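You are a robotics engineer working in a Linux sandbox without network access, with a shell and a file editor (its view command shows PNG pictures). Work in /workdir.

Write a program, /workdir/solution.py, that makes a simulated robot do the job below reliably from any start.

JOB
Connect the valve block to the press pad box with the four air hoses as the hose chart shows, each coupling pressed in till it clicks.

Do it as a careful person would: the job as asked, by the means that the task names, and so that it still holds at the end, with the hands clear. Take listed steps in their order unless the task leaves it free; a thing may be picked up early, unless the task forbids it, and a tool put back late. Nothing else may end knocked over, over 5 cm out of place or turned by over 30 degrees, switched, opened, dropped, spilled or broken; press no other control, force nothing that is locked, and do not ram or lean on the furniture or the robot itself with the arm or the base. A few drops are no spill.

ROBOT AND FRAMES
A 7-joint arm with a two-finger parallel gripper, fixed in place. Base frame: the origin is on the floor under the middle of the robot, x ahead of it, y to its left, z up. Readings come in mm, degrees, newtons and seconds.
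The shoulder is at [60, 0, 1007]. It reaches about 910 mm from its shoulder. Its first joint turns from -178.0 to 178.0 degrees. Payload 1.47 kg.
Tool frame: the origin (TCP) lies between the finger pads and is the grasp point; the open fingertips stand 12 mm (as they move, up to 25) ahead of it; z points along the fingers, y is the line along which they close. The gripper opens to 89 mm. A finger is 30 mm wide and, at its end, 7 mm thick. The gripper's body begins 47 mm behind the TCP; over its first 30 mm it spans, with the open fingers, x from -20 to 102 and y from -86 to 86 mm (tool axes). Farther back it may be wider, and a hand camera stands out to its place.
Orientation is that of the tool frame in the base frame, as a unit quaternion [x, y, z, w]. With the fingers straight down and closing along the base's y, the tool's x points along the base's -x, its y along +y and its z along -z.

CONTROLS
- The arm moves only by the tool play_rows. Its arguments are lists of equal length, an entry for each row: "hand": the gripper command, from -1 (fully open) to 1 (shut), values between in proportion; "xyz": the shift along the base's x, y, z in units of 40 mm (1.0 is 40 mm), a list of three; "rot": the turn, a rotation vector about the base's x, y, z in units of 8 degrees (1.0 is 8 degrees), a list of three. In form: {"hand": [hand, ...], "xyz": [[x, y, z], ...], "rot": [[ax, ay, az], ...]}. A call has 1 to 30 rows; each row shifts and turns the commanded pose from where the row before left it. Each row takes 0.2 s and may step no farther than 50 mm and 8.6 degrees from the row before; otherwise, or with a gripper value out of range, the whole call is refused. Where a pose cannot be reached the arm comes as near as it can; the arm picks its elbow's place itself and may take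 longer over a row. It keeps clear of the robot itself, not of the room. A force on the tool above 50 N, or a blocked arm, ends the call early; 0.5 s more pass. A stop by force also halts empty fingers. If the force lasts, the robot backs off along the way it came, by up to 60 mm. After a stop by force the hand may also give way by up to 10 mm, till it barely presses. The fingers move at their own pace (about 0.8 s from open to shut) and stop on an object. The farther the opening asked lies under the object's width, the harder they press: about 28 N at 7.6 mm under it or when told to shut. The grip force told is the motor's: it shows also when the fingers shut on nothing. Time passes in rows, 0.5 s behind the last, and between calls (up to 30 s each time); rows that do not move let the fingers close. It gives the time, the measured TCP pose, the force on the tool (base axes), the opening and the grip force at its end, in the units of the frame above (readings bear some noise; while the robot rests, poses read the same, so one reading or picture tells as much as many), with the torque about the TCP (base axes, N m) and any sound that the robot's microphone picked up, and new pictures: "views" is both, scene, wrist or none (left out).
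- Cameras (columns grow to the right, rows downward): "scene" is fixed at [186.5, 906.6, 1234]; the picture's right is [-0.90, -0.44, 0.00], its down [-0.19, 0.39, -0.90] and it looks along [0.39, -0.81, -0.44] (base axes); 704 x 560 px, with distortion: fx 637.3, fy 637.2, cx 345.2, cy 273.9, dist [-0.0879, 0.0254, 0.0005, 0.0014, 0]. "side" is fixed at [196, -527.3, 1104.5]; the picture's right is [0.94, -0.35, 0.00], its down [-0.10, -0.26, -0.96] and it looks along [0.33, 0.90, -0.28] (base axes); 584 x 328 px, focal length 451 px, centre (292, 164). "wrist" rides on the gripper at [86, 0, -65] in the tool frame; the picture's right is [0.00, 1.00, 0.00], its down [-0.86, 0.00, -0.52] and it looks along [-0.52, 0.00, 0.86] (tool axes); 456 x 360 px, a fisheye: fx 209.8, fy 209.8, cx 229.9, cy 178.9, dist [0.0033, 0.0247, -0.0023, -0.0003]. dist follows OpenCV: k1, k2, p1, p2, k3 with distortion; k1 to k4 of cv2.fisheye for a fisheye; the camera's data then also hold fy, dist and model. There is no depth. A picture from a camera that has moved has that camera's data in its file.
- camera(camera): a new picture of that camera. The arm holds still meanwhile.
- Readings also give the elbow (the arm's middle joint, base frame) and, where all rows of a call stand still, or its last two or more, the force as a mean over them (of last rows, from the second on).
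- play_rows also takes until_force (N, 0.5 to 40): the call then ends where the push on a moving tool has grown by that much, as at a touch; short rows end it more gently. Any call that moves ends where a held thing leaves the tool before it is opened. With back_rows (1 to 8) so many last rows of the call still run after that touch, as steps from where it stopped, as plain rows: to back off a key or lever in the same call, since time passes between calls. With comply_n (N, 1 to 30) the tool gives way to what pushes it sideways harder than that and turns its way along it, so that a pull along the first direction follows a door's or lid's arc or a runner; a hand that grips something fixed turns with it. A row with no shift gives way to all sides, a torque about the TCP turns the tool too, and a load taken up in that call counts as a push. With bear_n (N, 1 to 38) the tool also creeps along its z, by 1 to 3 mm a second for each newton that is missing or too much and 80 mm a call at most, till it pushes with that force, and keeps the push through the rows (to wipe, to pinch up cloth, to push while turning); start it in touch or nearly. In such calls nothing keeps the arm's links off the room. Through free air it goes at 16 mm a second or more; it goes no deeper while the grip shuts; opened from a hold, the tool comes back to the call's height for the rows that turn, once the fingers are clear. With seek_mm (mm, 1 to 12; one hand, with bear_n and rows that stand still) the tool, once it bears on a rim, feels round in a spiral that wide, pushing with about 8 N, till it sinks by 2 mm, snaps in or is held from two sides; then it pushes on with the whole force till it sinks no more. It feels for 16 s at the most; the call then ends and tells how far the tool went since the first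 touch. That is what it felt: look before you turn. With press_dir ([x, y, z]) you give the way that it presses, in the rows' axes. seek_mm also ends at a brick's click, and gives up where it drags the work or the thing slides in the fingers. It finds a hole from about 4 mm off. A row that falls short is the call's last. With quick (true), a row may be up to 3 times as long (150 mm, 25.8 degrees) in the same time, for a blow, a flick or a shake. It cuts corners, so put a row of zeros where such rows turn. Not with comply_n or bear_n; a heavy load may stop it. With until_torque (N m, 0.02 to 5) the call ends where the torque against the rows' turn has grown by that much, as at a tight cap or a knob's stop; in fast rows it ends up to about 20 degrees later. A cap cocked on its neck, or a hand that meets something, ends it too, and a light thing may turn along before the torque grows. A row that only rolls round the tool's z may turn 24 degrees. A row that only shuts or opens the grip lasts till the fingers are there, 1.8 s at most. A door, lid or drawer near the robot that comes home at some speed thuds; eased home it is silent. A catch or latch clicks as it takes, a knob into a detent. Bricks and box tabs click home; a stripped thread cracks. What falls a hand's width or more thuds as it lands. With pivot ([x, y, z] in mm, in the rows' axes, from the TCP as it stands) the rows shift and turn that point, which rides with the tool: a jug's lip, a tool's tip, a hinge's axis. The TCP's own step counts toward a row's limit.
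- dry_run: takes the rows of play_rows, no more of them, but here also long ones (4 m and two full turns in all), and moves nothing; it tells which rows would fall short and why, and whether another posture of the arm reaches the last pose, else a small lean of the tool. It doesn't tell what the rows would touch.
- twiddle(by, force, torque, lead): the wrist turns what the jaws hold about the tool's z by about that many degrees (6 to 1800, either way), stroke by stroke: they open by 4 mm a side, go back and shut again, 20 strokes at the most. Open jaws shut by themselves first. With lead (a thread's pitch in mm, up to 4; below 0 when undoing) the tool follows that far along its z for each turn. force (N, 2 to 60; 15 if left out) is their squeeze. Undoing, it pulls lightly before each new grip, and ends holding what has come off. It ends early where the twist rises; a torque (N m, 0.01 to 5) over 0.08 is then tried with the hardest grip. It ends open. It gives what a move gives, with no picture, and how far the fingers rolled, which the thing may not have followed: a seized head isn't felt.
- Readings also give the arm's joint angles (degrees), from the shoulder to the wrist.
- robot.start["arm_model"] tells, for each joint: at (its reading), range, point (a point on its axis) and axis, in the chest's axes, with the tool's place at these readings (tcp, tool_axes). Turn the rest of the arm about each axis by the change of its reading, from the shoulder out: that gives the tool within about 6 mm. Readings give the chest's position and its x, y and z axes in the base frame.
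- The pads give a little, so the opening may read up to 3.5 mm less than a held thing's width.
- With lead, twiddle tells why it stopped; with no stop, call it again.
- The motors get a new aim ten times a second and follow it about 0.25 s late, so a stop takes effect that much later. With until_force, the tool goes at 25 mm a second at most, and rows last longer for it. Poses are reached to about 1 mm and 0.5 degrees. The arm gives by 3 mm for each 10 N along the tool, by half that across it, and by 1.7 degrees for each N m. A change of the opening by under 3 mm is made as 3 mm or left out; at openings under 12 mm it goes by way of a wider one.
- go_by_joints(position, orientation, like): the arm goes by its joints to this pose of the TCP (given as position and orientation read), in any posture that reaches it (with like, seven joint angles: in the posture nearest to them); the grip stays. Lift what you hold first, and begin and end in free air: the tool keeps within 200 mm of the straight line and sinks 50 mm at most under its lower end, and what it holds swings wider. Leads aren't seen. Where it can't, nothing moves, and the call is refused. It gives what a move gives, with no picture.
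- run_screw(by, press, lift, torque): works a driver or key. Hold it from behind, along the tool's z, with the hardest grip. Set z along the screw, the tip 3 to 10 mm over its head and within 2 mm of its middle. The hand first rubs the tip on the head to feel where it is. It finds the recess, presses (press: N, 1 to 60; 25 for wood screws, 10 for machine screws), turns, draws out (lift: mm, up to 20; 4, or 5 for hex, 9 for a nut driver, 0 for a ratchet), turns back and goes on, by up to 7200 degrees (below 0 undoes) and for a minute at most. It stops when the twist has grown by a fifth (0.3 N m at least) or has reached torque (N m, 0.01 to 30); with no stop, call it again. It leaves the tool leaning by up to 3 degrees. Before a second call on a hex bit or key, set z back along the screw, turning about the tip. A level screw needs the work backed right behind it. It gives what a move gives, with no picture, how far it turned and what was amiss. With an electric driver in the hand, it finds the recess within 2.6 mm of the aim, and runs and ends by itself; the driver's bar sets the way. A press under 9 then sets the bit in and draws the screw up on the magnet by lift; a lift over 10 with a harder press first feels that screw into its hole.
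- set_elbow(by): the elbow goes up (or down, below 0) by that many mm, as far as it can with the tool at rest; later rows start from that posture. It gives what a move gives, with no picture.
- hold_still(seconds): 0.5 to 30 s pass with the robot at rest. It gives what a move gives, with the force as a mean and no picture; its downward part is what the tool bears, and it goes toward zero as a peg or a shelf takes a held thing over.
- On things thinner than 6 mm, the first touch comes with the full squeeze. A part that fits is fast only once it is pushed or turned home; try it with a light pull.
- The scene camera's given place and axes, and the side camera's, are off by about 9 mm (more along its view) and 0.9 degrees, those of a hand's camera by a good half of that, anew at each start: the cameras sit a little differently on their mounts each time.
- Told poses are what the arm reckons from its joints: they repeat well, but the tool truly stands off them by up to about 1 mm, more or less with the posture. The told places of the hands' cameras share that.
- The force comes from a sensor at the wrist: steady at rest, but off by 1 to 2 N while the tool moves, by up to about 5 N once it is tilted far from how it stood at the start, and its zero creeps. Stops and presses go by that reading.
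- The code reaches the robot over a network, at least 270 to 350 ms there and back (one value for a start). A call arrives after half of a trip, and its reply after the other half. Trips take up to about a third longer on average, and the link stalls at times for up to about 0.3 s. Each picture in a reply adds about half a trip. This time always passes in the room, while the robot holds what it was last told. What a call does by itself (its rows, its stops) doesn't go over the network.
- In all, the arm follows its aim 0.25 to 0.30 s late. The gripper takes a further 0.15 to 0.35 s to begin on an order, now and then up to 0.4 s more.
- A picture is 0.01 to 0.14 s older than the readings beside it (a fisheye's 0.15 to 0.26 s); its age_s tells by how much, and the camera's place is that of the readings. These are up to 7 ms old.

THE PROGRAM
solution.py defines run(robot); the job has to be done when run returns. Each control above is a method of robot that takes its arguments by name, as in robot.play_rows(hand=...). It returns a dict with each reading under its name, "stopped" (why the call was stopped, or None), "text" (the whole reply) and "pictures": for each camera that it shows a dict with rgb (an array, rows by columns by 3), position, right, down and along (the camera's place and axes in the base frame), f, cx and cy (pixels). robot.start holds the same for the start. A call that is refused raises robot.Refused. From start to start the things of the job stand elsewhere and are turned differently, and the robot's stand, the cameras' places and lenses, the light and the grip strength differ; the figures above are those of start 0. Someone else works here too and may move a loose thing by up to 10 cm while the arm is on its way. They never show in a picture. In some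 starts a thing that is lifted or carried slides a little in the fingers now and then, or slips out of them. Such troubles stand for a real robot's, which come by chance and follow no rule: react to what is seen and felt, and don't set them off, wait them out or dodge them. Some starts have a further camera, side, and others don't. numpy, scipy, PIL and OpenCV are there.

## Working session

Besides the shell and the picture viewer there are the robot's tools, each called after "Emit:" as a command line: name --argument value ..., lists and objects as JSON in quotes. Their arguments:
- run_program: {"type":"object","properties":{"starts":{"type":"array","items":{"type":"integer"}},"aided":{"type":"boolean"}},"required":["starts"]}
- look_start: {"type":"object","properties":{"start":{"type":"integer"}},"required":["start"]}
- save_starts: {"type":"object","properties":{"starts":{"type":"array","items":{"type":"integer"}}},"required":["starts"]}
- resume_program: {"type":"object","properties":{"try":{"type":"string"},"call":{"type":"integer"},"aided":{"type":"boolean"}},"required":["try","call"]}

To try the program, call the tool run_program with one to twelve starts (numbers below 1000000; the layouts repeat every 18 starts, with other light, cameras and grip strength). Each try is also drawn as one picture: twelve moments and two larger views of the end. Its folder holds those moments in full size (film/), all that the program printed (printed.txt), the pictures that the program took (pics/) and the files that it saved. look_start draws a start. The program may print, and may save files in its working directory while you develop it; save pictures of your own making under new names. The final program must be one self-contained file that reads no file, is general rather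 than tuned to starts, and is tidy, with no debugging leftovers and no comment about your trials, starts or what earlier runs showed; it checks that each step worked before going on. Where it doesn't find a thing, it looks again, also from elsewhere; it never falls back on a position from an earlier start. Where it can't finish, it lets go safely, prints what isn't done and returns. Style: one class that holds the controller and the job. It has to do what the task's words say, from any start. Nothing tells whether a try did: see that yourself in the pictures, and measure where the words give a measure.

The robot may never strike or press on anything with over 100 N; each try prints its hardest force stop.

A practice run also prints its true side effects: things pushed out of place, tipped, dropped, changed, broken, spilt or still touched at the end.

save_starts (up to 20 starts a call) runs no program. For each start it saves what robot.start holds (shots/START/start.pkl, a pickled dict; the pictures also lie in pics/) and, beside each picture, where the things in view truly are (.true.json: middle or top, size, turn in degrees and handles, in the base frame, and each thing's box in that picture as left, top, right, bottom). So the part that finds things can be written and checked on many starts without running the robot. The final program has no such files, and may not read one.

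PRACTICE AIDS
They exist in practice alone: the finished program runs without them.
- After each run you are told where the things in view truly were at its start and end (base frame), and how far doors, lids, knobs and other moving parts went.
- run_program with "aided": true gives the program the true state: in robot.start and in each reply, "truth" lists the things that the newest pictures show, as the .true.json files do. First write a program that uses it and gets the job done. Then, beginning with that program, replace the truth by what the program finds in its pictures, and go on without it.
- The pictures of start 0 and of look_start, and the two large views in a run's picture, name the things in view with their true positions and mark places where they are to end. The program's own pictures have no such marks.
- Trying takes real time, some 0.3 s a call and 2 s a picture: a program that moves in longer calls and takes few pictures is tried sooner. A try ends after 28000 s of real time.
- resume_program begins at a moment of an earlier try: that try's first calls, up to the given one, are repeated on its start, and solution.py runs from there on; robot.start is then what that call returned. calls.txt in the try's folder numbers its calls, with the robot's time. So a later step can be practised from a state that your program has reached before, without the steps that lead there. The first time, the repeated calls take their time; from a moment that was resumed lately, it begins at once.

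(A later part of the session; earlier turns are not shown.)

View /workdir/v/a.png

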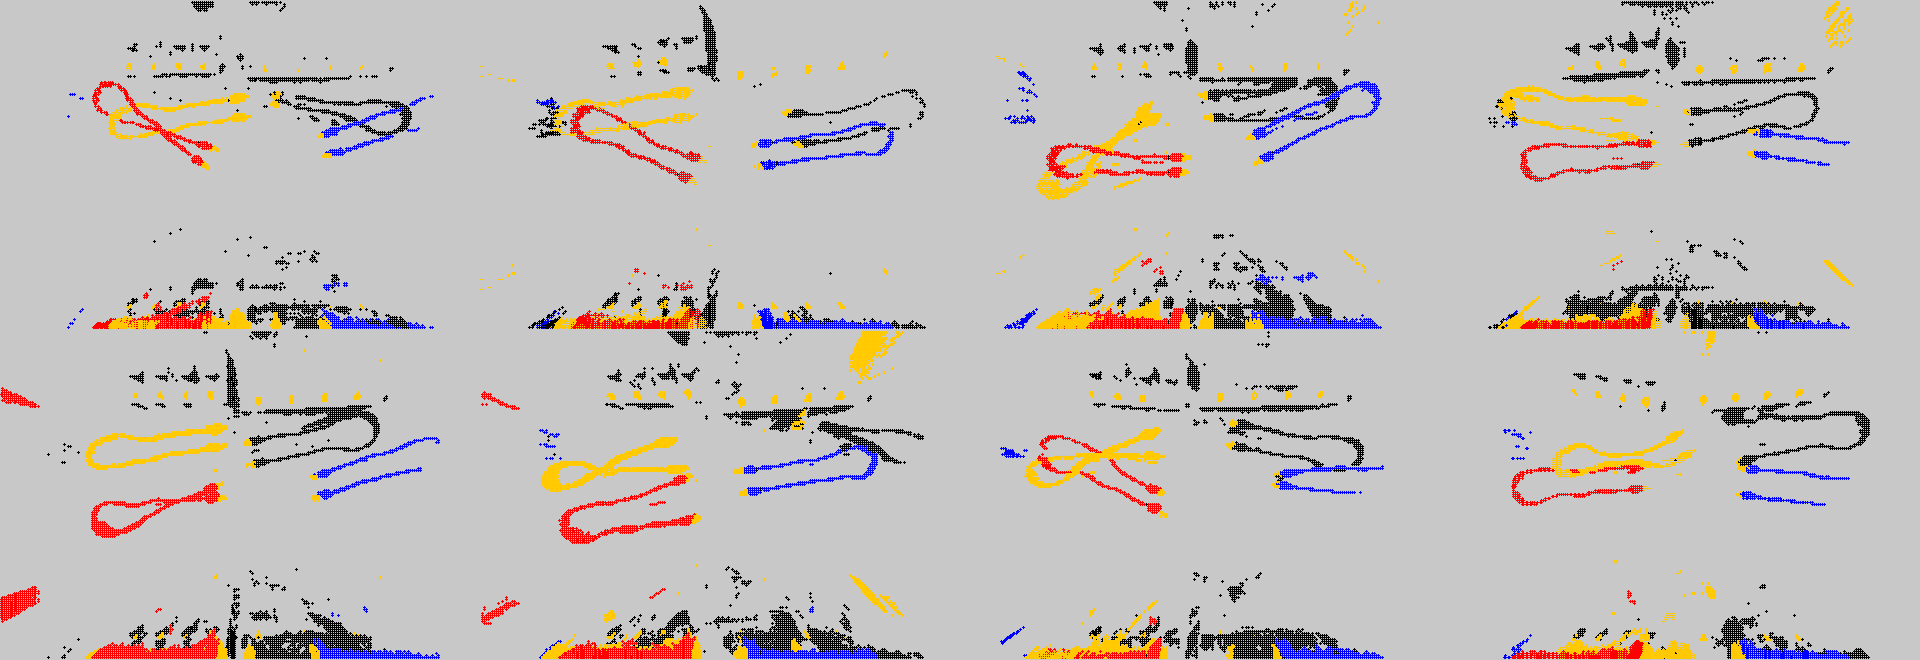

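```bash
cd /workdir && ls && wc -l src/*.py && cat src/00_head.py src/10_arm.py src/15_room.py
```

```text
base.py
data
dev.py
exp.py
geo.py
kin.py
mont.py
off.py
pics
runs
s4.py
shots
solution.py
src
start0
t1.py
t2.py
t3.py
t4.py
t5.py
v
   74 src/00_head.py
  116 src/10_arm.py
   52 src/15_room.py
   33 src/20_cam.py
  107 src/30_ports.py
  171 src/40_see.py
  553 total
"""Connects the valve block to the press pad box with the four air hoses of the hose chart."""
import itertools

import cv2
import numpy as np
from scipy import ndimage
from scipy.optimize import least_squares
from scipy.spatial import cKDTree
from scipy.spatial.transform import Rotation

UP = np.array([0.0, 0.0, 1.0])

# The hose chart, and the ports' labels from left to right as one faces the boxes.
CHART = {"red": ("1", "WAIST"), "blue": ("2", "HEEL"), "yellow": ("3", "TOE"), "black": ("4", "BALL")}
COLOURS = tuple(CHART)
VALVES = ("1", "2", "3", "4")
CUSHIONS = ("HEEL", "WAIST", "BALL", "TOE")

# Nominal sizes in mm. The scale of the parts at hand is measured from the ports' pitch.
VALVE_PITCH, CUSHION_PITCH, PORT_HEIGHT = 51.9, 67.3, 38.4
NIPPLE_END, NUT_END, SLEEVE_END, BOOT_END = 12.0, -8.0, -30.0, -37.0  # along a coupling, from its seat
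NIPPLE_RADIUS, NUT_RADIUS, SLEEVE_RADIUS, BOOT_RADIUS = 3.2, 7.2, 7.7, 4.3
BENCH_SEARCH_HEIGHT = 768.0
CHART_SETBACK, CHART_HEIGHT = 120.0, 285.0

# Each box's case and what stands on it: opposite corners, measured back, left and up from the middle of its ports.
BOX_BLOCKS = {VALVES: np.array([[(-19, -111, -60), (78, 111, 0)], [(38, -97, -10), (74, 97, 14)]], float),
              CUSHIONS: np.array([[(-22, -145, -60), (118, 145, 0)], [(18, -128, -10), (108, 128, 12)]], float)}

# The gripper's body, the block on its back, the camera and its strut: opposite corners in tool axes.
BODY_BLOCKS = np.array([[(-23, -50, -85), (32, 50, -47)], [(-32, -50, -130), (36, 50, -85)],
                        [(-38, -46, -250), (38, 46, -130)], [(-55, -17, -123), (-30, 17, -87)],
                        [(76, -15, -102), (111, 15, -68)], [(38, -6, -130), (58, 6, -112)],
                        [(58, -6, -118), (78, 6, -98)]], float)


def unit(v):
    v = np.asarray(v, float)
    return v / np.linalg.norm(v, axis=-1, keepdims=True)


def ramp(values, low, high):
    """0 at low, 1 at high, in proportion between them."""
    return np.clip((values - np.float32(low)) / (high - low), 0, 1)


def level(heading):
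    """The level unit vector at this heading (degrees)."""
    return np.array([np.cos(np.radians(heading)), np.sin(np.radians(heading)), 0.0])


def heading_of(v):
    return np.degrees(np.arctan2(v[1], v[0]))


def tool_frame(heading, lean):
    """Tool axes with the camera's side toward the heading and the fingers leaning that way from straight down."""
    c, s = np.cos(np.radians(lean)), np.sin(np.radians(lean))
    x, z = c * level(heading) + s * UP, s * level(heading) - c * UP
    return np.column_stack([x, np.cross(z, x), z])


class HoseJob:
    def __init__(self, robot):
        self.robot = robot
        self.arm = {key: np.array(value, float) for key, value in robot.start["arm_model"].items()}
        self.chest = np.array(robot.start["chest position"])
        self.hand = -1.0
        self.mount_error = np.zeros(6)
        self.ports = {}
        self.bench = None
        self.random = np.random.default_rng(0)
        self.read(robot.start)

    # ------------------------------------------------------------------ kinematics

    def forward(self, joints):
        """Tool places, tool axes, joint points and joint axes for an array of postures."""
        turn, shift = np.tile(np.eye(3), (len(joints), 1, 1)), np.tile(self.chest, (len(joints), 1))
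        points, axes = [], []
        for i, (point, axis) in enumerate(zip(self.arm["point"], unit(self.arm["axis"]))):
            points.append(turn @ point + shift)
            axes.append(turn @ axis)
            turn = turn @ Rotation.from_rotvec(np.radians(joints[:, i:i + 1] - self.arm["at"][i]) * axis).as_matrix()
            shift = points[-1] - turn @ point
        return turn @ self.arm["tcp"] + shift, turn @ self.arm["tool_axes"].T, np.stack(points, 1), np.stack(axes, 1)

    def strain(self, joints):
        """How awkward postures are: near the joints' stops, or with the elbow swung far aside."""
        room = np.minimum(joints - self.arm["range"][:, 0], self.arm["range"][:, 1] - joints)
        twist = joints[..., [2, 4, 6]] / np.array([90.0, 220.0, 220.0])
        return 3 * (np.clip(1 - room / 45, 0, None) ** 2).sum(-1) + (twist ** 2).sum(-1)

    def inverse(self, place, axes, joints, rounds=40, ease=0.15):
        """Postures near the given ones that reach the pose, and by how many mm each misses it."""
        joints = np.array(joints, float).reshape(-1, 7)
        for left in range(rounds, 0, -1):
            at, frame, points, pivots = self.forward(joints)
            miss = np.c_[(place - at) / 300, Rotation.from_matrix(axes @ frame.transpose(0, 2, 1)).as_rotvec()]
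            rows = np.concatenate([np.cross(pivots, at[:, None] - points) / 300, pivots], 2)
            jacobian = rows.transpose(0, 2, 1)
            step = (rows @ np.linalg.solve(jacobian @ rows + 1e-3 * np.eye(6), miss[..., None]))[..., 0]
            if ease and left > 4:
                slope = self.strain(joints[:, None] + np.eye(7)) - self.strain(joints[:, None] - np.eye(7))
                free = np.linalg.svd(jacobian)[2][:, -1]
                step -= free * np.clip(7 * (free * slope).sum(1, keepdims=True), -ease, ease)
            step *= np.minimum(1, 0.5 / (np.abs(step).max(1, keepdims=True) + 1e-9))
            joints = np.clip(joints + np.degrees(step), self.arm["range"][:, 0] + 2, self.arm["range"][:, 1] - 2)
        return joints, 300 * np.linalg.norm(miss, axis=1)

    def postures(self, place, axes):
        """The distinct postures that reach a pose, the easiest first."""
        azimuth = heading_of(place - self.chest - self.arm["point"][0])
        seeds = [[azimuth - 0.6 * elbow, 45, elbow, 100, *wrist] for elbow, *wrist
                 in itertools.product((-50, 0, 50), (-90, 0, 90), (-30, 60), (-110, 0, 110))]
        joints, miss = self.inverse(place, axes, seeds)
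        found = []
        for posture in sorted(joints[miss < 1], key=self.strain):
            if all(np.abs(posture - other).max() > 30 for other in found):
                found.append(posture)
        return np.array(found).reshape(-1, 7)

    # ------------------------------------------------------------------ motion

    def read(self, reply):
        self.reply = reply
        self.place = np.array(reply["position"], float)
        self.axes = Rotation.from_quat(reply["orientation"]).as_matrix()
        self.joints = np.array(reply["joint angles"], float)
        self.force = np.array(reply["force"], float)
        self.gap = reply["finger_gap"]
        return reply

    def settle(self, seconds=0.5):
        return self.read(self.robot.hold_still(seconds=seconds))

    def glide(self, place, axes=None, step=30.0, **options):
        """Moves the tool along a straight line, by so many mm a row."""
        shift = np.asarray(place, float) - self.place
        turn = np.zeros(3) if axes is None else Rotation.from_matrix(axes @ self.axes.T).as_rotvec(degrees=True)
        count = int(np.ceil(max(1, np.linalg.norm(shift) / step, np.linalg.norm(turn) / 7)))
        for done in range(0, count, 30):
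            rows = min(30, count - done)
            reply = self.read(self.robot.play_rows(hand=[self.hand] * rows, xyz=[list(shift / count / 40)] * rows,
                                                   rot=[list(turn / count / 8)] * rows, **options))
            if reply["stopped"]:
                break
        return reply

    def hop(self, joints):
        """Goes by the joints to this posture."""
        place, axes, _, _ = self.forward(joints[None])
        return self.read(self.robot.go_by_joints(position=place[0].tolist(), like=joints.tolist(),
                                                 orientation=Rotation.from_matrix(axes[0]).as_quat().tolist()))

    def grip(self, gap):
        """Opens the fingers to this gap; 0 shuts them."""
        self.hand = float(np.clip(1 - gap / 44.4, -1, 1))
        return self.read(self.robot.play_rows(hand=[self.hand], xyz=[[0, 0, 0]], rot=[[0, 0, 0]]))

    def swing_is_free(self, start, goal):
        """Whether the hand stays as clear of the bench on a way by the joints as it is at the way's ends."""
        places, axes, _, _ = self.forward(np.linspace(start, goal, 25))
        room = self.clearance(self.hull(places, axes, self.gap)).min(1)
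        astray = np.linalg.norm(places - np.linspace(places[0], places[-1], 25), axis=1).max()
        return room.min() > min(room[0], room[-1], 130) - 15 and astray < 170 and \
            places[:, 2].min() > places[[0, -1], 2].min() - 40

    def route(self, start, goal, depth=2):
        """Postures to go through by the joints, so that the hand keeps clear of the bench."""
        if not depth or self.swing_is_free(start, goal):
            return [goal]
        places, axes, _, _ = self.forward(np.linspace(start, goal, 3))
        place = (places[0] + places[2]) / 2
        place[2] = max(places[0, 2], places[2, 2]) + 20
        middle = self.inverse(place, tool_frame(heading_of(axes[1][:, 1]) + 90, 0), (start + goal) / 2, 20, 0.05)[0][0]
        return self.route(start, middle, depth - 1) + self.route(middle, goal, depth - 1)

    def travel(self, place, axes, posture=None):
        """Takes the empty hand through free air to a pose. Tells whether it got there."""
        options = self.postures(place, axes) if posture is None else self.inverse(place, axes, posture, 12, 0)[0]
        for goal in sorted(options, key=lambda joints: self.strain(joints) + np.abs(joints - self.joints).max() / 200):
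            try:
                for joints in self.route(self.joints, goal):
                    self.hop(joints)
            except self.robot.Refused:
                continue
            return np.linalg.norm(self.place - place) < 10
        return False

    # ------------------------------------------------------------------ shapes of the hand and the bench

    @staticmethod
    def finger_blocks(gap):
        """Opposite corners, in tool axes, of the blocks that make up the fingers, the pads first."""
        inner = gap / 2
        tip = np.sqrt(55.0 ** 2 - (inner - 9) ** 2) - 30
        blocks = np.array([[(-15, inner, tip - 40), (15, inner + 7, tip)],
                           [(-9, inner, tip - 42), (9, inner + 13, tip - 8)],
                           [(-14, inner, tip - 72), (14, inner + 20, tip - 42)],
                           [(-8, inner + 20, tip - 72), (8, inner + 36, tip - 54)],
                           [(-7, inner + 36, tip - 88), (7, inner + 49, tip - 66)]])
        return np.stack([blocks, blocks * [1, -1, 1]], 1).reshape(-1, 2, 3)

    @staticmethod
    def block_points(blocks, pitch):
        """Points on the faces of blocks."""
        points = []
        for low, high in blocks:
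            counts = [int(abs(b - a) / pitch) + 2 for a, b in zip(low, high)]
            share = np.stack(np.meshgrid(*[np.linspace(0, 1, count) for count in counts]), -1).reshape(-1, 3)
            points.append(low + (high - low) * share[(share % 1 == 0).any(1)])
        return np.vstack(points)

    def hull(self, places, axes, gap):
        """Points on the hand for an array of tool poses."""
        points = self.block_points(np.vstack([self.finger_blocks(gap), BODY_BLOCKS]), 16)
        return places[:, None] + points @ axes.transpose(0, 2, 1)

    def box_frame(self, labels):
        """The middle of a box's row of ports, and axes that point to its back, its left and up."""
        left = unit(self.ports[labels[0]] - self.ports[labels[3]])
        return np.mean([self.ports[label] for label in labels], 0), np.column_stack([np.cross(left, UP), left, UP])

    def fixture_distance(self, points):
        """The distance of points from the two boxes and the chart behind them, below 0 inside."""
        behind, height = (self.middle - points) @ level(self.facing), points[..., 2] - self.bench
        distance = np.maximum(0.94 * (CHART_SETBACK - behind) + 0.34 * height, height - CHART_HEIGHT)
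        for labels, blocks in BOX_BLOCKS.items():
            middle, axes = self.box_frame(labels)
            local = (points - middle) @ axes
            for low, high in blocks * self.scale:
                out = np.maximum(low - local, local - high)
                distance = np.minimum(distance, np.linalg.norm(np.maximum(out, 0), axis=-1) + np.minimum(out.max(-1), 0))
        return distance

    def clearance(self, points):
        """The distance of points from everything rigid."""
        if self.bench is None:
            return points[..., 2] - BENCH_SEARCH_HEIGHT - 100
        return np.minimum(self.fixture_distance(points), points[..., 2] - self.bench)
```

```bash
cd /workdir && cat src/20_cam.py src/30_ports.py src/40_see.py
```

```text
    # ------------------------------------------------------------------ the hand camera

    def look(self):
        """A picture of the hand camera, taken at rest."""
        self.settle()
        view = dict(self.robot.camera(camera="wrist")["pictures"]["wrist"])
        told = np.column_stack([view["right"], view["down"], view["along"]])
        view.update(told=Rotation.from_matrix(told).as_matrix(), place=self.place, axes=self.axes, gap=self.gap)
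        return view

    def camera_pose(self, view):
        """The camera's place and axes, corrected for how it sits on its mount."""
        turn = Rotation.from_rotvec(self.mount_error[3:], degrees=True).as_matrix()
        return view["position"] + view["told"] @ self.mount_error[:3], view["told"] @ turn

    def project(self, view, points):
        """Where points of the base frame show in a picture (column, row)."""
        eye, axes = self.camera_pose(view)
        local = (points - eye) @ axes
        radius = np.hypot(local[..., 0], local[..., 1]) + 1e-9
        angle = np.minimum(np.arctan2(radius, local[..., 2]), 1.6)
        bent = angle * np.polyval(np.r_[view["dist"][::-1], 1.0], angle ** 2) / radius
        return local[..., :2] * bent[..., None] * [view["f"], view["fy"]] + [view["cx"], view["cy"]]

    def sample(self, view, image, points, blend=cv2.INTER_LINEAR):
        """The values of an image of this view at a 2D array of points."""
        return cv2.remap(image, self.project(view, points).astype(np.float32), None, blend)

    def view_pose(self, target, heading, lean, distance):
        """The tool pose from which the camera sees the target just clear of the fingers."""
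        axes = tool_frame(heading, lean)
        return target - axes @ (np.array([86.0, 0.0, -64.0]) + distance * unit([-0.33, 0.0, 0.94])), axes

    # ------------------------------------------------------------------ ports

    def ring_scores(self, view, centre, reach, pitch=1.0):
        """A level grid round the centre, and how much each point looks like a brass ring with a dark hole."""
        offsets = np.meshgrid(*[np.arange(-r, r + pitch, pitch) for r in reach], 0.0, indexing="ij")
        grid = centre + np.stack(offsets, -1)[:, :, 0]
        red, green, blue = cv2.split(self.sample(view, view["rgb"].astype(np.float32), grid, cv2.INTER_CUBIC))
        tone = np.dstack([(red + green + blue) * 0.2, red - blue, red - green])
        span = int(13 / pitch)
        radius = pitch * np.hypot(*np.mgrid[-span:span + 1, -span:span + 1])
        zones = [(zone / zone.sum()).astype(np.float32)
                 for zone in (radius < 2.5, abs(radius - 6.5) < 1.5, abs(radius - 11.75) < 1.25)]
        hole, ring, ground = [cv2.filter2D(tone, -1, zone) for zone in zones]
        ring_spread, ground_spread = [cv2.filter2D((tone ** 2).sum(-1), -1, zone) - (mean ** 2).sum(-1)
                                      for zone, mean in zip(zones[1:], (ring, ground))]
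        inner = (ring - hole)[..., 0] + 0.5 * (ring - hole)[..., 1]
        outer = np.maximum((ring - ground)[..., 1], 0) + 0.5 * np.maximum((ring - ground)[..., 0], 0)
        return grid, np.sqrt(np.maximum(inner, 0) * outer / (ring_spread + 0.3 * ground_spread + 16))

    def ring_centre(self, view, guess, reach):
        """The pixel of the middle of the ring near the guess, or None if no ring shows there."""
        grid, scores = self.ring_scores(view, guess, (reach + 13, reach + 13))
        grid, scores = grid[13:-13, 13:-13], scores[13:-13, 13:-13]
        if scores.max() < 1.8:
            return None
        rough = grid[np.unravel_index(scores.argmax(), scores.shape)]
        offsets = np.dstack([*np.mgrid[-11:11.1:0.5, -11:11.1:0.5], np.zeros((45, 45))])
        inside = np.linalg.norm(offsets, axis=-1) < 11
        colours = self.sample(view, view["rgb"].astype(np.float32), rough + offsets, cv2.INTER_CUBIC)[inside]

        def misfit(x):
            radius = np.linalg.norm(offsets[inside][:, :2] - x[:2], axis=1)
            zones = np.c_[np.ones_like(radius), np.tanh((radius[:, None] - x[2:4]) / x[4])]
            return (zones @ np.linalg.lstsq(zones, colours, rcond=None)[0] - colours).ravel()

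        fit = least_squares(misfit, [0.0, 0.0, 3.7, 9.0, 0.8], bounds=([-3, -3, 2, 7, 0.2], [3, 3, 5.5, 11, 3]))
        return self.project(view, rough + [*fit.x[:2], 0.0])

    def port_rows(self, view):
        """The rows of four evenly spaced rings in a picture, labelled by their pitch, from left to right."""
        grid, scores = self.ring_scores(view, np.r_[view["place"][:2] + [60, 0], BENCH_SEARCH_HEIGHT], (260, 520))
        peaks = (scores == ndimage.maximum_filter(scores, 15)) & (scores > 1.2)
        rings, marks = grid[peaks], scores[peaks]
        best = {}
        for left, right in itertools.permutations(rings, 2):
            gaps = np.linalg.norm(np.linspace(left, right, 4)[:, None] - rings, axis=-1)
            if left[1] < right[1] or gaps.min(1).max() > 3.5:
                continue
            for labels, pitch in ((VALVES, VALVE_PITCH), (CUSHIONS, CUSHION_PITCH)):
                mark = marks[gaps.argmin(1)].sum()
                if abs(np.linalg.norm(left - right) / 3 / pitch - 1) < 0.115 and mark > best.get(labels, (7,))[0]:
                    best[labels] = mark, rings[gaps.argmin(1)]
        return {label: ring for labels, (_, row) in best.items() for label, ring in zip(labels, row)}

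    def adjust(self, sightings):
        """Fits the ports' places and the camera's seat on its mount to all sightings of the ports."""
        def misfit(x):
            self.mount_error = x[:6]
            for labels, row in ((VALVES, x[6:15]), (CUSHIONS, x[15:24])):
                self.ports.update({label: np.r_[row[2 * i:2 * i + 2], row[8]] for i, label in enumerate(labels)})
            errors = [self.project(view, self.ports[label]) - pixel for view, label, pixel in sightings]
            return np.r_[np.ravel(errors) / 0.3, x[:3] / 5, x[3:6] / 0.6, (x[6:] - guess[6:]) / 30]

        guess = np.concatenate([self.mount_error] + [
            np.r_[np.ravel([self.ports[label][:2] for label in labels]), self.ports[labels[0]][2]]
            for labels in (VALVES, CUSHIONS)])
        fit = least_squares(misfit, guess, loss="soft_l1", f_scale=2.0)
        return 0.3 * np.linalg.norm(misfit(fit.x)[:2 * len(sightings)].reshape(-1, 2), axis=1)

    def sight_ports(self, view, reach):
        eye, _ = self.camera_pose(view)
        steep = [label for label, port in self.ports.items() if unit(eye - port)[2] > 0.45]
        pixels = [(label, self.ring_centre(view, self.ports[label], reach)) for label in steep]
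        return [(view, label, pixel) for label, pixel in pixels if pixel is not None]

    def measure_bench(self):
        """Derives the parts' scale, the bench's height and the way the boxes face from the ports."""
        spans = [np.linalg.norm(self.ports[labels[0]] - self.ports[labels[3]]) for labels in (VALVES, CUSHIONS)]
        self.scale = sum(spans) / 3 / (VALVE_PITCH + CUSHION_PITCH)
        self.middle = np.mean(list(self.ports.values()), 0)
        self.bench = self.middle[2] - PORT_HEIGHT * self.scale
        self.facing = heading_of(np.cross(UP, self.ports[VALVES[0]] - self.ports[CUSHIONS[3]])) % 360

    def survey(self):
        """Finds the eight ports and calibrates the hand camera on them."""
        views = []
        for x, y, heading in ((560, 170, 170), (540, 380, 180), (580, -30, 160), (470, 250, 170), (620, 100, 200)):
            if self.travel(np.array([x, y, 1020.0]), tool_frame(heading, 0)):
                views.append(self.look())
                self.ports = {**self.port_rows(views[-1]), **self.ports}
            if len(self.ports) == 8:
                break
        else:
            raise RuntimeError("the ports of the two boxes were not found")
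        sightings = [sighting for view in views for sighting in self.sight_ports(view, 16)]
        self.measure_bench()
        for labels, turn, lean, distance in ((CUSHIONS, -90, 40, 210), (VALVES, -90, 20, 200), (VALVES, -20, -25, 200),
                                             (CUSHIONS, 20, -25, 200), (CUSHIONS, 90, 20, 200), (VALVES, 90, 25, 200)):
            middle = np.mean([self.ports[label] for label in labels], 0)
            if self.travel(*self.view_pose(middle, self.facing + turn, lean, distance)):
                views.append(self.look())
                sightings += self.sight_ports(views[-1], 18)
                errors = self.adjust(sightings)
                self.measure_bench()
        print(len(views), len(sightings), np.round([np.median(errors), errors.max()], 2), self.mount_error.round(2), self.scale, self.bench)
        return views

    # ------------------------------------------------------------------ colours

    def bench_points(self, front, left, height):
        """Points given by how far they lie before and left of the middle of the ports, and over the bench."""
        local = np.stack(np.broadcast_arrays(front, left, height), -1)
        return np.r_[self.middle[:2], self.bench] + local @ np.array([level(self.facing), level(self.facing - 90), UP])

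    def balance(self, views):
        """Takes the bench top's colour as the grey that all other colours are compared with."""
        points = self.bench_points(*np.mgrid[40:200:8, -300:300:8], 0)
        colours = [self.sample(view, view["rgb"], points)[self.sample(view, self.open_field(view), points) > 0.9]
                   for view in views]
        self.grey = np.median(np.vstack(colours), 0).astype(np.float32)

    def open_field(self, view, margin=2):
        """1 where a picture shows the room, 0 where the hand or the rim of the lens hides it."""
        height, width = view["rgb"].shape[:2]
        rows, columns = np.mgrid[:height, :width]
        hidden = (np.hypot(columns - view["cx"], rows - view["cy"]) > 1.09 * view["f"]).astype(np.uint8)
        for block in (*self.finger_blocks(view["gap"]), BODY_BLOCKS[0]):
            pixels = self.project(view, view["place"] + self.block_points([block], 12) @ view["axes"].T)
            cv2.fillConvexPoly(hidden, cv2.convexHull(np.round(pixels).astype(np.int32)), 1)
        return 1 - cv2.dilate(hidden, np.ones((2 * margin + 1,) * 2, np.uint8)).astype(np.float32)

    def classify(self, view, margin=2):
        """Adds to a view how much each pixel has each hose's colour. Brass counts as yellow."""
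        colour = view["rgb"].astype(np.float32) / self.grey
        hue, _, value = cv2.split(cv2.cvtColor(colour, cv2.COLOR_RGB2HSV))
        chroma = value - colour.min(-1)
        vivid = ramp(chroma / (value + 0.15), 0.12, 0.48)
        red = vivid * ramp(abs((hue + 180) % 360 - 180), 26, 16)
        blue = vivid * ramp(abs(hue - 218), 45, 25)
        yellow = vivid * ramp(abs(hue - 45), 27, 17)
        glint = ramp(view["rgb"][..., 0], 215, 245) * ramp(cv2.blur(yellow, (9, 9)), 0.08, 0.2) * ramp(value, 1.1, 1.2)
        black = ramp(value, 0.8, 0.5) * ramp(chroma / (value + 0.15), 0.3, 0.17)
        view["classes"] = np.dstack([red, blue, np.maximum(yellow, glint * (1 - red)), black]).astype(np.float32)
        view["open"] = self.open_field(view, margin)
        return view

    def in_sight(self, view, points):
        """1 for the points that neither the hand nor a box hides in a view."""
        rays = self.camera_pose(view)[0] - points
        rise = np.clip((self.middle[2] - 2 - points[..., 2]) / np.maximum(rays[..., 2], 1), 0, 1)
        return self.sample(view, view["open"], points) * (self.fixture_distance(points + rays * rise[..., None]) > 0)

    def hose_cloud(self, views, points):
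        """Those of the points that show in one hose's colour in all views, and the colours' numbers."""
        points = points.reshape(-1, 3)
        votes, alive = np.zeros((len(points), 4), np.uint8), np.ones((len(points), 4), bool)
        for view in views:
            size = int(26 * view["f"] / (self.camera_pose(view)[0][2] - self.bench)) | 1
            solid = (view["classes"] > 0.5).astype(np.uint8)
            broad = cv2.morphologyEx(solid, cv2.MORPH_OPEN, cv2.getStructuringElement(cv2.MORPH_ELLIPSE, (size, size)))
            slender = solid > cv2.dilate(broad, np.ones((5, 5), np.uint8))
            columns, rows = np.round(self.project(view, points)).astype(int).T
            framed = (rows >= 0) & (rows < solid.shape[0]) & (columns >= 0) & (columns < solid.shape[1])
            rows, columns = rows * framed, columns * framed
            seen = framed & (view["open"][rows, columns] > 0)
            low = np.flatnonzero(seen & (points[:, 2] < self.middle[2]) & ((points - self.middle) @ level(self.facing) < 70))
            for part in np.array_split(low, len(low) // 30000 + 1) if len(low) else ():
                seen[part] = self.in_sight(view, points[None, part])[0] > 0
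            votes += slender[rows, columns] & seen[:, None]
            keep = ~seen | (view["classes"].sum(-1) > 0.4)[rows, columns]
            points, votes = points[keep], votes[keep]
        keep = (votes.max(1) >= max(2, len(views) - 1 - (len(views) > 4))) & (self.fixture_distance(points) > 1.5)
        return points[keep], votes[keep].argmax(1)

    # ------------------------------------------------------------------ couplings

    @staticmethod
    def coupling_marks():
        """Spots on and beside a coupling, and what a picture shows there.

        Each is (trait, place along, place across, radius of the part, step along, step across, class, weight).
        The steps are in edge widths. Class 0 is the hose's own colour, 1 brass and 2 black.
        """
        marks = []

        def edge(trait, along, across, radius, outward, kind, weight):
            marks.append((trait, along, across, radius, -outward[0], -outward[1], kind, weight))
            marks.append((trait, along, across, radius, *outward, kind, -weight))

        for side in (-1, 1):
            for along in (-11, -16, -22, -27):
                marks.append((0, along, 3.5 * side, SLEEVE_RADIUS, 0, 0, 0, 1 / 8))
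                edge(1, along, SLEEVE_RADIUS * side, 0, (0, side), 0, 1 / 8)
            marks += [(2, NUT_END / 2, across * side, NUT_RADIUS, 0, 0, 1, 1 / 4) for across in (1.5, 5)]
            edge(3, NUT_END / 2, NUT_RADIUS * side, 0, (0, side), 1, 1 / 4)
            edge(3, 0, 5.6 * side, NUT_RADIUS, (1, 0), 1, 1 / 4)
            for along in (5, 9):
                edge(4, along, NIPPLE_RADIUS * side, 0, (0, side), 1, 1 / 5)
            edge(5, SLEEVE_END, 6.3 * side, SLEEVE_RADIUS, (-1, 0), 0, 1 / 2)
            marks.append((6, SLEEVE_END - 4, 1.5 * side, BOOT_RADIUS, 0, 0, 2, 1 / 3))
            for across in (1.5, 5):
                marks.append((7, NUT_END, across * side, SLEEVE_RADIUS, -1, 0, 0, 1 / 8))
                marks.append((7, NUT_END, across * side, SLEEVE_RADIUS, 1, 0, 1, 1 / 8))
        edge(4, NIPPLE_END, 0, 0, (1, 0), 1, 1 / 5)
        marks.append((6, BOOT_END - 4, 0, NIPPLE_RADIUS, 0, 0, 0, 1 / 3))
        return np.array(marks).T

    def coupling_traits(self, views, colour, seats, axes, edge):
        """How well each trait of a coupling shows in the views, from 0 to 1, for an array of poses."""
        trait, along, across, radius, step_along, step_across, kind, weight = self.coupling_marks()
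        channel = np.array([COLOURS.index(name) for name in (colour, "yellow", "black")])[kind.astype(int)]
        bulge = self.scale * np.sqrt(np.maximum(radius ** 2 - across ** 2, 0))
        shoulder = np.where(np.isin(trait, (3, 5)), np.sign(along - NUT_END), 0)
        member = trait[:, None] == np.arange(8)
        total = shown = 0
        for view in views:
            rays = self.camera_pose(view)[0] - seats + 12 * axes
            width = edge * np.linalg.norm(rays, axis=1, keepdims=True) / view["f"]
            sides = unit(np.cross(axes, rays))
            # Where a shoulder faces the camera, the far side of its rim makes the outline.
            toward = np.where((rays * axes).sum(1, keepdims=True) * shoulder > 0, -bulge, bulge)
            points = (seats[:, None] + (self.scale * along + width * step_along)[..., None] * axes[:, None]
                      + (self.scale * across + width * step_across)[..., None] * sides[:, None]
                      + toward[..., None] * np.cross(sides, axes)[:, None])
            pixels = self.project(view, points).astype(np.float32)
            seen = cv2.remap(view["open"], pixels, None, cv2.INTER_LINEAR)
            values = cv2.remap(view["classes"], pixels, None, cv2.INTER_LINEAR)[:, np.arange(len(channel)), channel]
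            total = total + ((seen * values + (1 - seen) * 0.35 * (weight > 0)) * weight) @ member / width
            shown = shown + 1 / width
        return total / shown

    def fit_coupling(self, views, colour, seat, axis, spread=(3.0, 0.2)):
        """The pose near the given one that explains the views best, as a coupling record."""
        state = np.r_[seat - 12 * axis, axis]
        cloud = self.random.normal(size=(160, 6)) * np.repeat(spread, 3)
        for edge in np.linspace(2.0, 1.1, 12):
            trials = state + cloud
            axes = unit(trials[:, 3:])
            marks = self.coupling_traits(views, colour, trials[:, :3] + 12 * axes, axes, edge).mean(1)
            best = np.c_[trials[:, :3], axes][np.argsort(-marks)[:16]]
            cloud = self.random.normal(size=(160, 16)) @ (best - state) / 4.2
            state = best.mean(0)
        axis = unit(state[3:])
        seat = state[:3] + 12 * axis
        traits = self.coupling_traits(views, colour, seat[None], axis[None], 1.5)[0]
        return {"colour": colour, "seat": seat, "axis": axis, "mark": traits.mean(), "traits": traits}

    def find_couplings(self, views, cloud, colour, most=2):
        """The couplings of one colour in a cloud of hose points, the clearest first."""
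        points = cloud[0][cloud[1] == COLOURS.index(colour)]
        if not len(points):
            return []
        bulk = cKDTree(points).query_ball_point(points, 9.0, return_length=True)
        turns = np.arange(150)
        rise = 1 - (2 * turns + 1) / len(turns)
        axes = np.c_[np.sqrt(1 - rise ** 2)[:, None] * np.c_[np.cos(2.4 * turns), np.sin(2.4 * turns)], rise]
        guesses = []
        while bulk.max() >= 12 and len(guesses) < 60:
            centre = points[bulk.argmax()]
            bulk[np.linalg.norm(points - centre, axis=1) < 7] = 0
            near = [view for view in views if self.in_sight(view, centre[None, None] + 4 * UP)[0, 0] > 0.5]
            if len(near) > 1:
                seats = centre - (NUT_END + SLEEVE_END) / 2 * axes
                marks = self.coupling_traits(near, colour, seats, axes, 2.0).mean(1)
                guesses.append((marks.max(), near, seats[marks.argmax()], axes[marks.argmax()]))
        tried, found = [], []
        for _, near, seat, axis in sorted(guesses, key=lambda guess: -guess[0]):
            if len(tried) < most + 3 and all(np.linalg.norm(seat - other["seat"]) > 11 for other in tried):
                tried.append(self.fit_coupling(near, colour, seat, axis))
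        for coupling in sorted(tried, key=lambda coupling: -coupling["mark"]):
            if all(np.linalg.norm(self.sleeve(coupling) - self.sleeve(other)) > 12 for other in found):
                found.append(coupling)
        return found

    def sleeve(self, coupling):
        """The middle of a coupling's sleeve."""
        return coupling["seat"] + self.scale * (NUT_END + SLEEVE_END) / 2 * coupling["axis"]
```

```bash
cd /workdir && cat dev.py off.py mont.py t5.py s4.py exp.py; ls data runs v | head -100
```

```text
import pickle, time, traceback
np.set_printoptions(precision=2, suppress=True, linewidth=200)
class Dev(HoseJob):
    def __init__(self, robot):
        self.log = []
        self.verbose = False
        cam = robot.camera
        class Proxy:
            def __getattr__(p, name): return getattr(robot, name)
            def camera(p, **kw):
                r = cam(**kw); self.truth = r.get('truth'); return r
        super().__init__(Proxy())
    def look(self):
        v = super().look(); self.log.append(v); v['t'] = self.reply['t']; v['joints'] = self.joints; v['truth'] = self.truth
        return v
    def read(self, r):
        super().read(r)
        if self.verbose: self.say()
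        return r
    def say(self, tag=''):
        r = self.reply
        known = ('t','position','orientation','force','torque','finger_gap','gripper_force','joint angles','elbow','chest position','chest axes','text','pictures','stopped','truth','arm_model')
        print(tag, 't', r['t'], 'p', r['position'], 'F', r['force'], 'T', r['torque'], 'gap', r['finger_gap'], 'hl', round(heading_of(self.axes[:,1]) + 90, 1), round(float(np.degrees(np.arcsin(self.axes[2,0]))), 1), round(float(np.degrees(np.arcsin(self.axes[2,1]))), 1), (r['stopped'] or '')[:70], {k: v for k, v in r.items() if k not in known and not k.startswith(('joints allow','stopped','mean force'))} or '')
    def dump(self):
        st = {k: v for k, v in self.__dict__.items() if k not in ('robot', 'reply')}
        pickle.dump(st, open('log.pkl', 'wb'))
"""offline helpers: load a logged state into a HoseJob built from the current sources"""
import glob, pickle, time, sys
exec(''.join(open(f).read() for f in sorted(glob.glob('/workdir/src/*.py'))))
from mont import mont
np.set_printoptions(precision=2, suppress=True, linewidth=200)
def load(path):
    class R: start = pickle.load(open('/workdir/shots/4/start.pkl', 'rb'))
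    j = HoseJob(R)
    j.__dict__.update(pickle.load(open(path, 'rb')))
    return j
def up(im, k=2): return cv2.resize(im, None, fx=k, fy=k, interpolation=cv2.INTER_CUBIC)
import sys, cv2, numpy as np
def mont(ims, out, cols=2, scale=1.0):
    ims=[cv2.imread(i) if isinstance(i,str) else i for i in ims]
    ims=[cv2.resize(i,None,fx=scale,fy=scale,interpolation=cv2.INTER_CUBIC if scale>1 else cv2.INTER_AREA) for i in ims]
    h=max(i.shape[0] for i in ims); w=max(i.shape[1] for i in ims)
    rows=(len(ims)+cols-1)//cols
    M=np.zeros((rows*h,cols*w,3),np.uint8)
    for k,i in enumerate(ims):
        if i.ndim==2: i=np.dstack([i]*3)
        M[k//cols*h:k//cols*h+i.shape[0],k%cols*w:k%cols*w+i.shape[1]]=i
    cv2.imwrite(out,M)
if __name__=='__main__':
    mont(sys.argv[4:],sys.argv[1],int(sys.argv[2]),float(sys.argv[3]))
from off import *
ims=[]
for n in (0,3,6,8,9,10,12,14):
    j=load(f'data/a{n}.pkl')
    V=[v for v in j.log if v['gap']>80][-4:]
    j.balance(V)
    t=time.time()
    V=[j.classify(v) for v in V]
    cl=j.hose_cloud(V,j.bench_points(*np.mgrid[-125:330:4,-480:480:4,3:200:4]))
    t1=time.time()
    T={}
    for v in V:
        for x in v['truth']:
            if 'coupling' in x['name']: T[tuple(x['centre'])]=x
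    for c in COLOURS:
        F=j.find_couplings(V,cl,c)
        tc=np.array([k for k,x in T.items() if x['name'].startswith(c)])
        print(n,c,' | '.join('%.2f e%.1f t%.0f'%(f['mark'],np.linalg.norm(tc-(f['seat']-12.5*f['axis']),axis=1).min(),np.degrees(np.arccos(-f['axis'][2]))) for f in F[:4]), F[1]['traits'])
    print('   time',round(t1-t,1),round(time.time()-t1,1),len(cl[0]))
    im=np.full((330,480,3),200,np.uint8)
    loc=(cl[0]-j.bench_points(0,0,0))@np.array([level(j.facing),level(j.facing-90),UP]).T
    col=np.array([(0,0,255),(255,0,0),(0,200,255),(0,0,0)])
    for p,k in zip(loc,cl[1]):
        cv2.circle(im,(int(240-p[1]/2),int(65+p[0]/2)),1,col[k].tolist(),-1); cv2.circle(im,(int(240-p[1]/2),int(329-p[2]/2)),1,col[k].tolist(),-1)
    ims.append(im)
mont(ims,'v/a.png',4)
def s4(j):
    j.mount_error = np.array([-0.98, 7.02, 2.07, 0.26, 0.36, 0.13])
    A = np.array
    j.ports = {'1': A([652.1 , 386.72, 762.28]), '2': A([656.72, 334.68, 762.28]), '3': A([661.29, 283.01, 762.28]), '4': A([665.74, 231.45, 762.28]), 'HEEL': A([665.09, 122.91, 762.28]), 'WAIST': A([669.57,  55.72, 762.28]), 'BALL': A([674.07, -11.35, 762.28]), 'TOE': A([678.55, -78.53, 762.28])}
def setgrip(j, h):
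    j.hand = h
    j.read(j.robot.play_rows(hand=[h]*2, xyz=[[0,0,0]]*2, rot=[[0,0,0]]*2))
def outside(j):
    j.robot.camera(camera='scene'); j.robot.camera(camera='side')
def run(robot):
    j = Dev(robot)
    try:
        j.survey()
        front = level(j.facing); left = np.cross(front, UP)
        base = np.r_[j.middle[:2], j.bench]
        for f, l in ((110, 130), (40, 0), (110, -130), (170, 0)):
            ok = j.travel(*j.view_pose(base + front * f + left * l, j.facing + 15, 10, 320))
            if not ok: print('no', f, l)
            j.look()
        T = [t for t in robot.start['truth'] if 'coupling' in t['name']]
        j.grip(36)
        for name, turn in (('yellow', 90), ('black', -90)):
            c = np.array([t['centre'] for t in T if t['name'].startswith(name)][0])
            p, R = j.view_pose(c, j.facing + turn, 40, 170)
            if j.travel(p + UP * 30 + front * 50, R):
                j.look(); j.glide(p, R); j.look(); j.glide(p + UP * 80)
            else: print('no', name)
    finally:
        j.dump()
data:
a0.pkl
a10.pkl
a12.pkl
a14.pkl
a3.pkl
a6.pkl
a8.pkl
a9.pkl

runs:
003_start4
004_start4
005_start4
006_start4
007_start4
008_start4
009_start4
010_start4
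011_start0
011_start10
011_start12
011_start14
011_start3
011_start6
011_start8
011_start9

v:
a.png
sc0.png
sc1.png
sc2.png
wr.png
```

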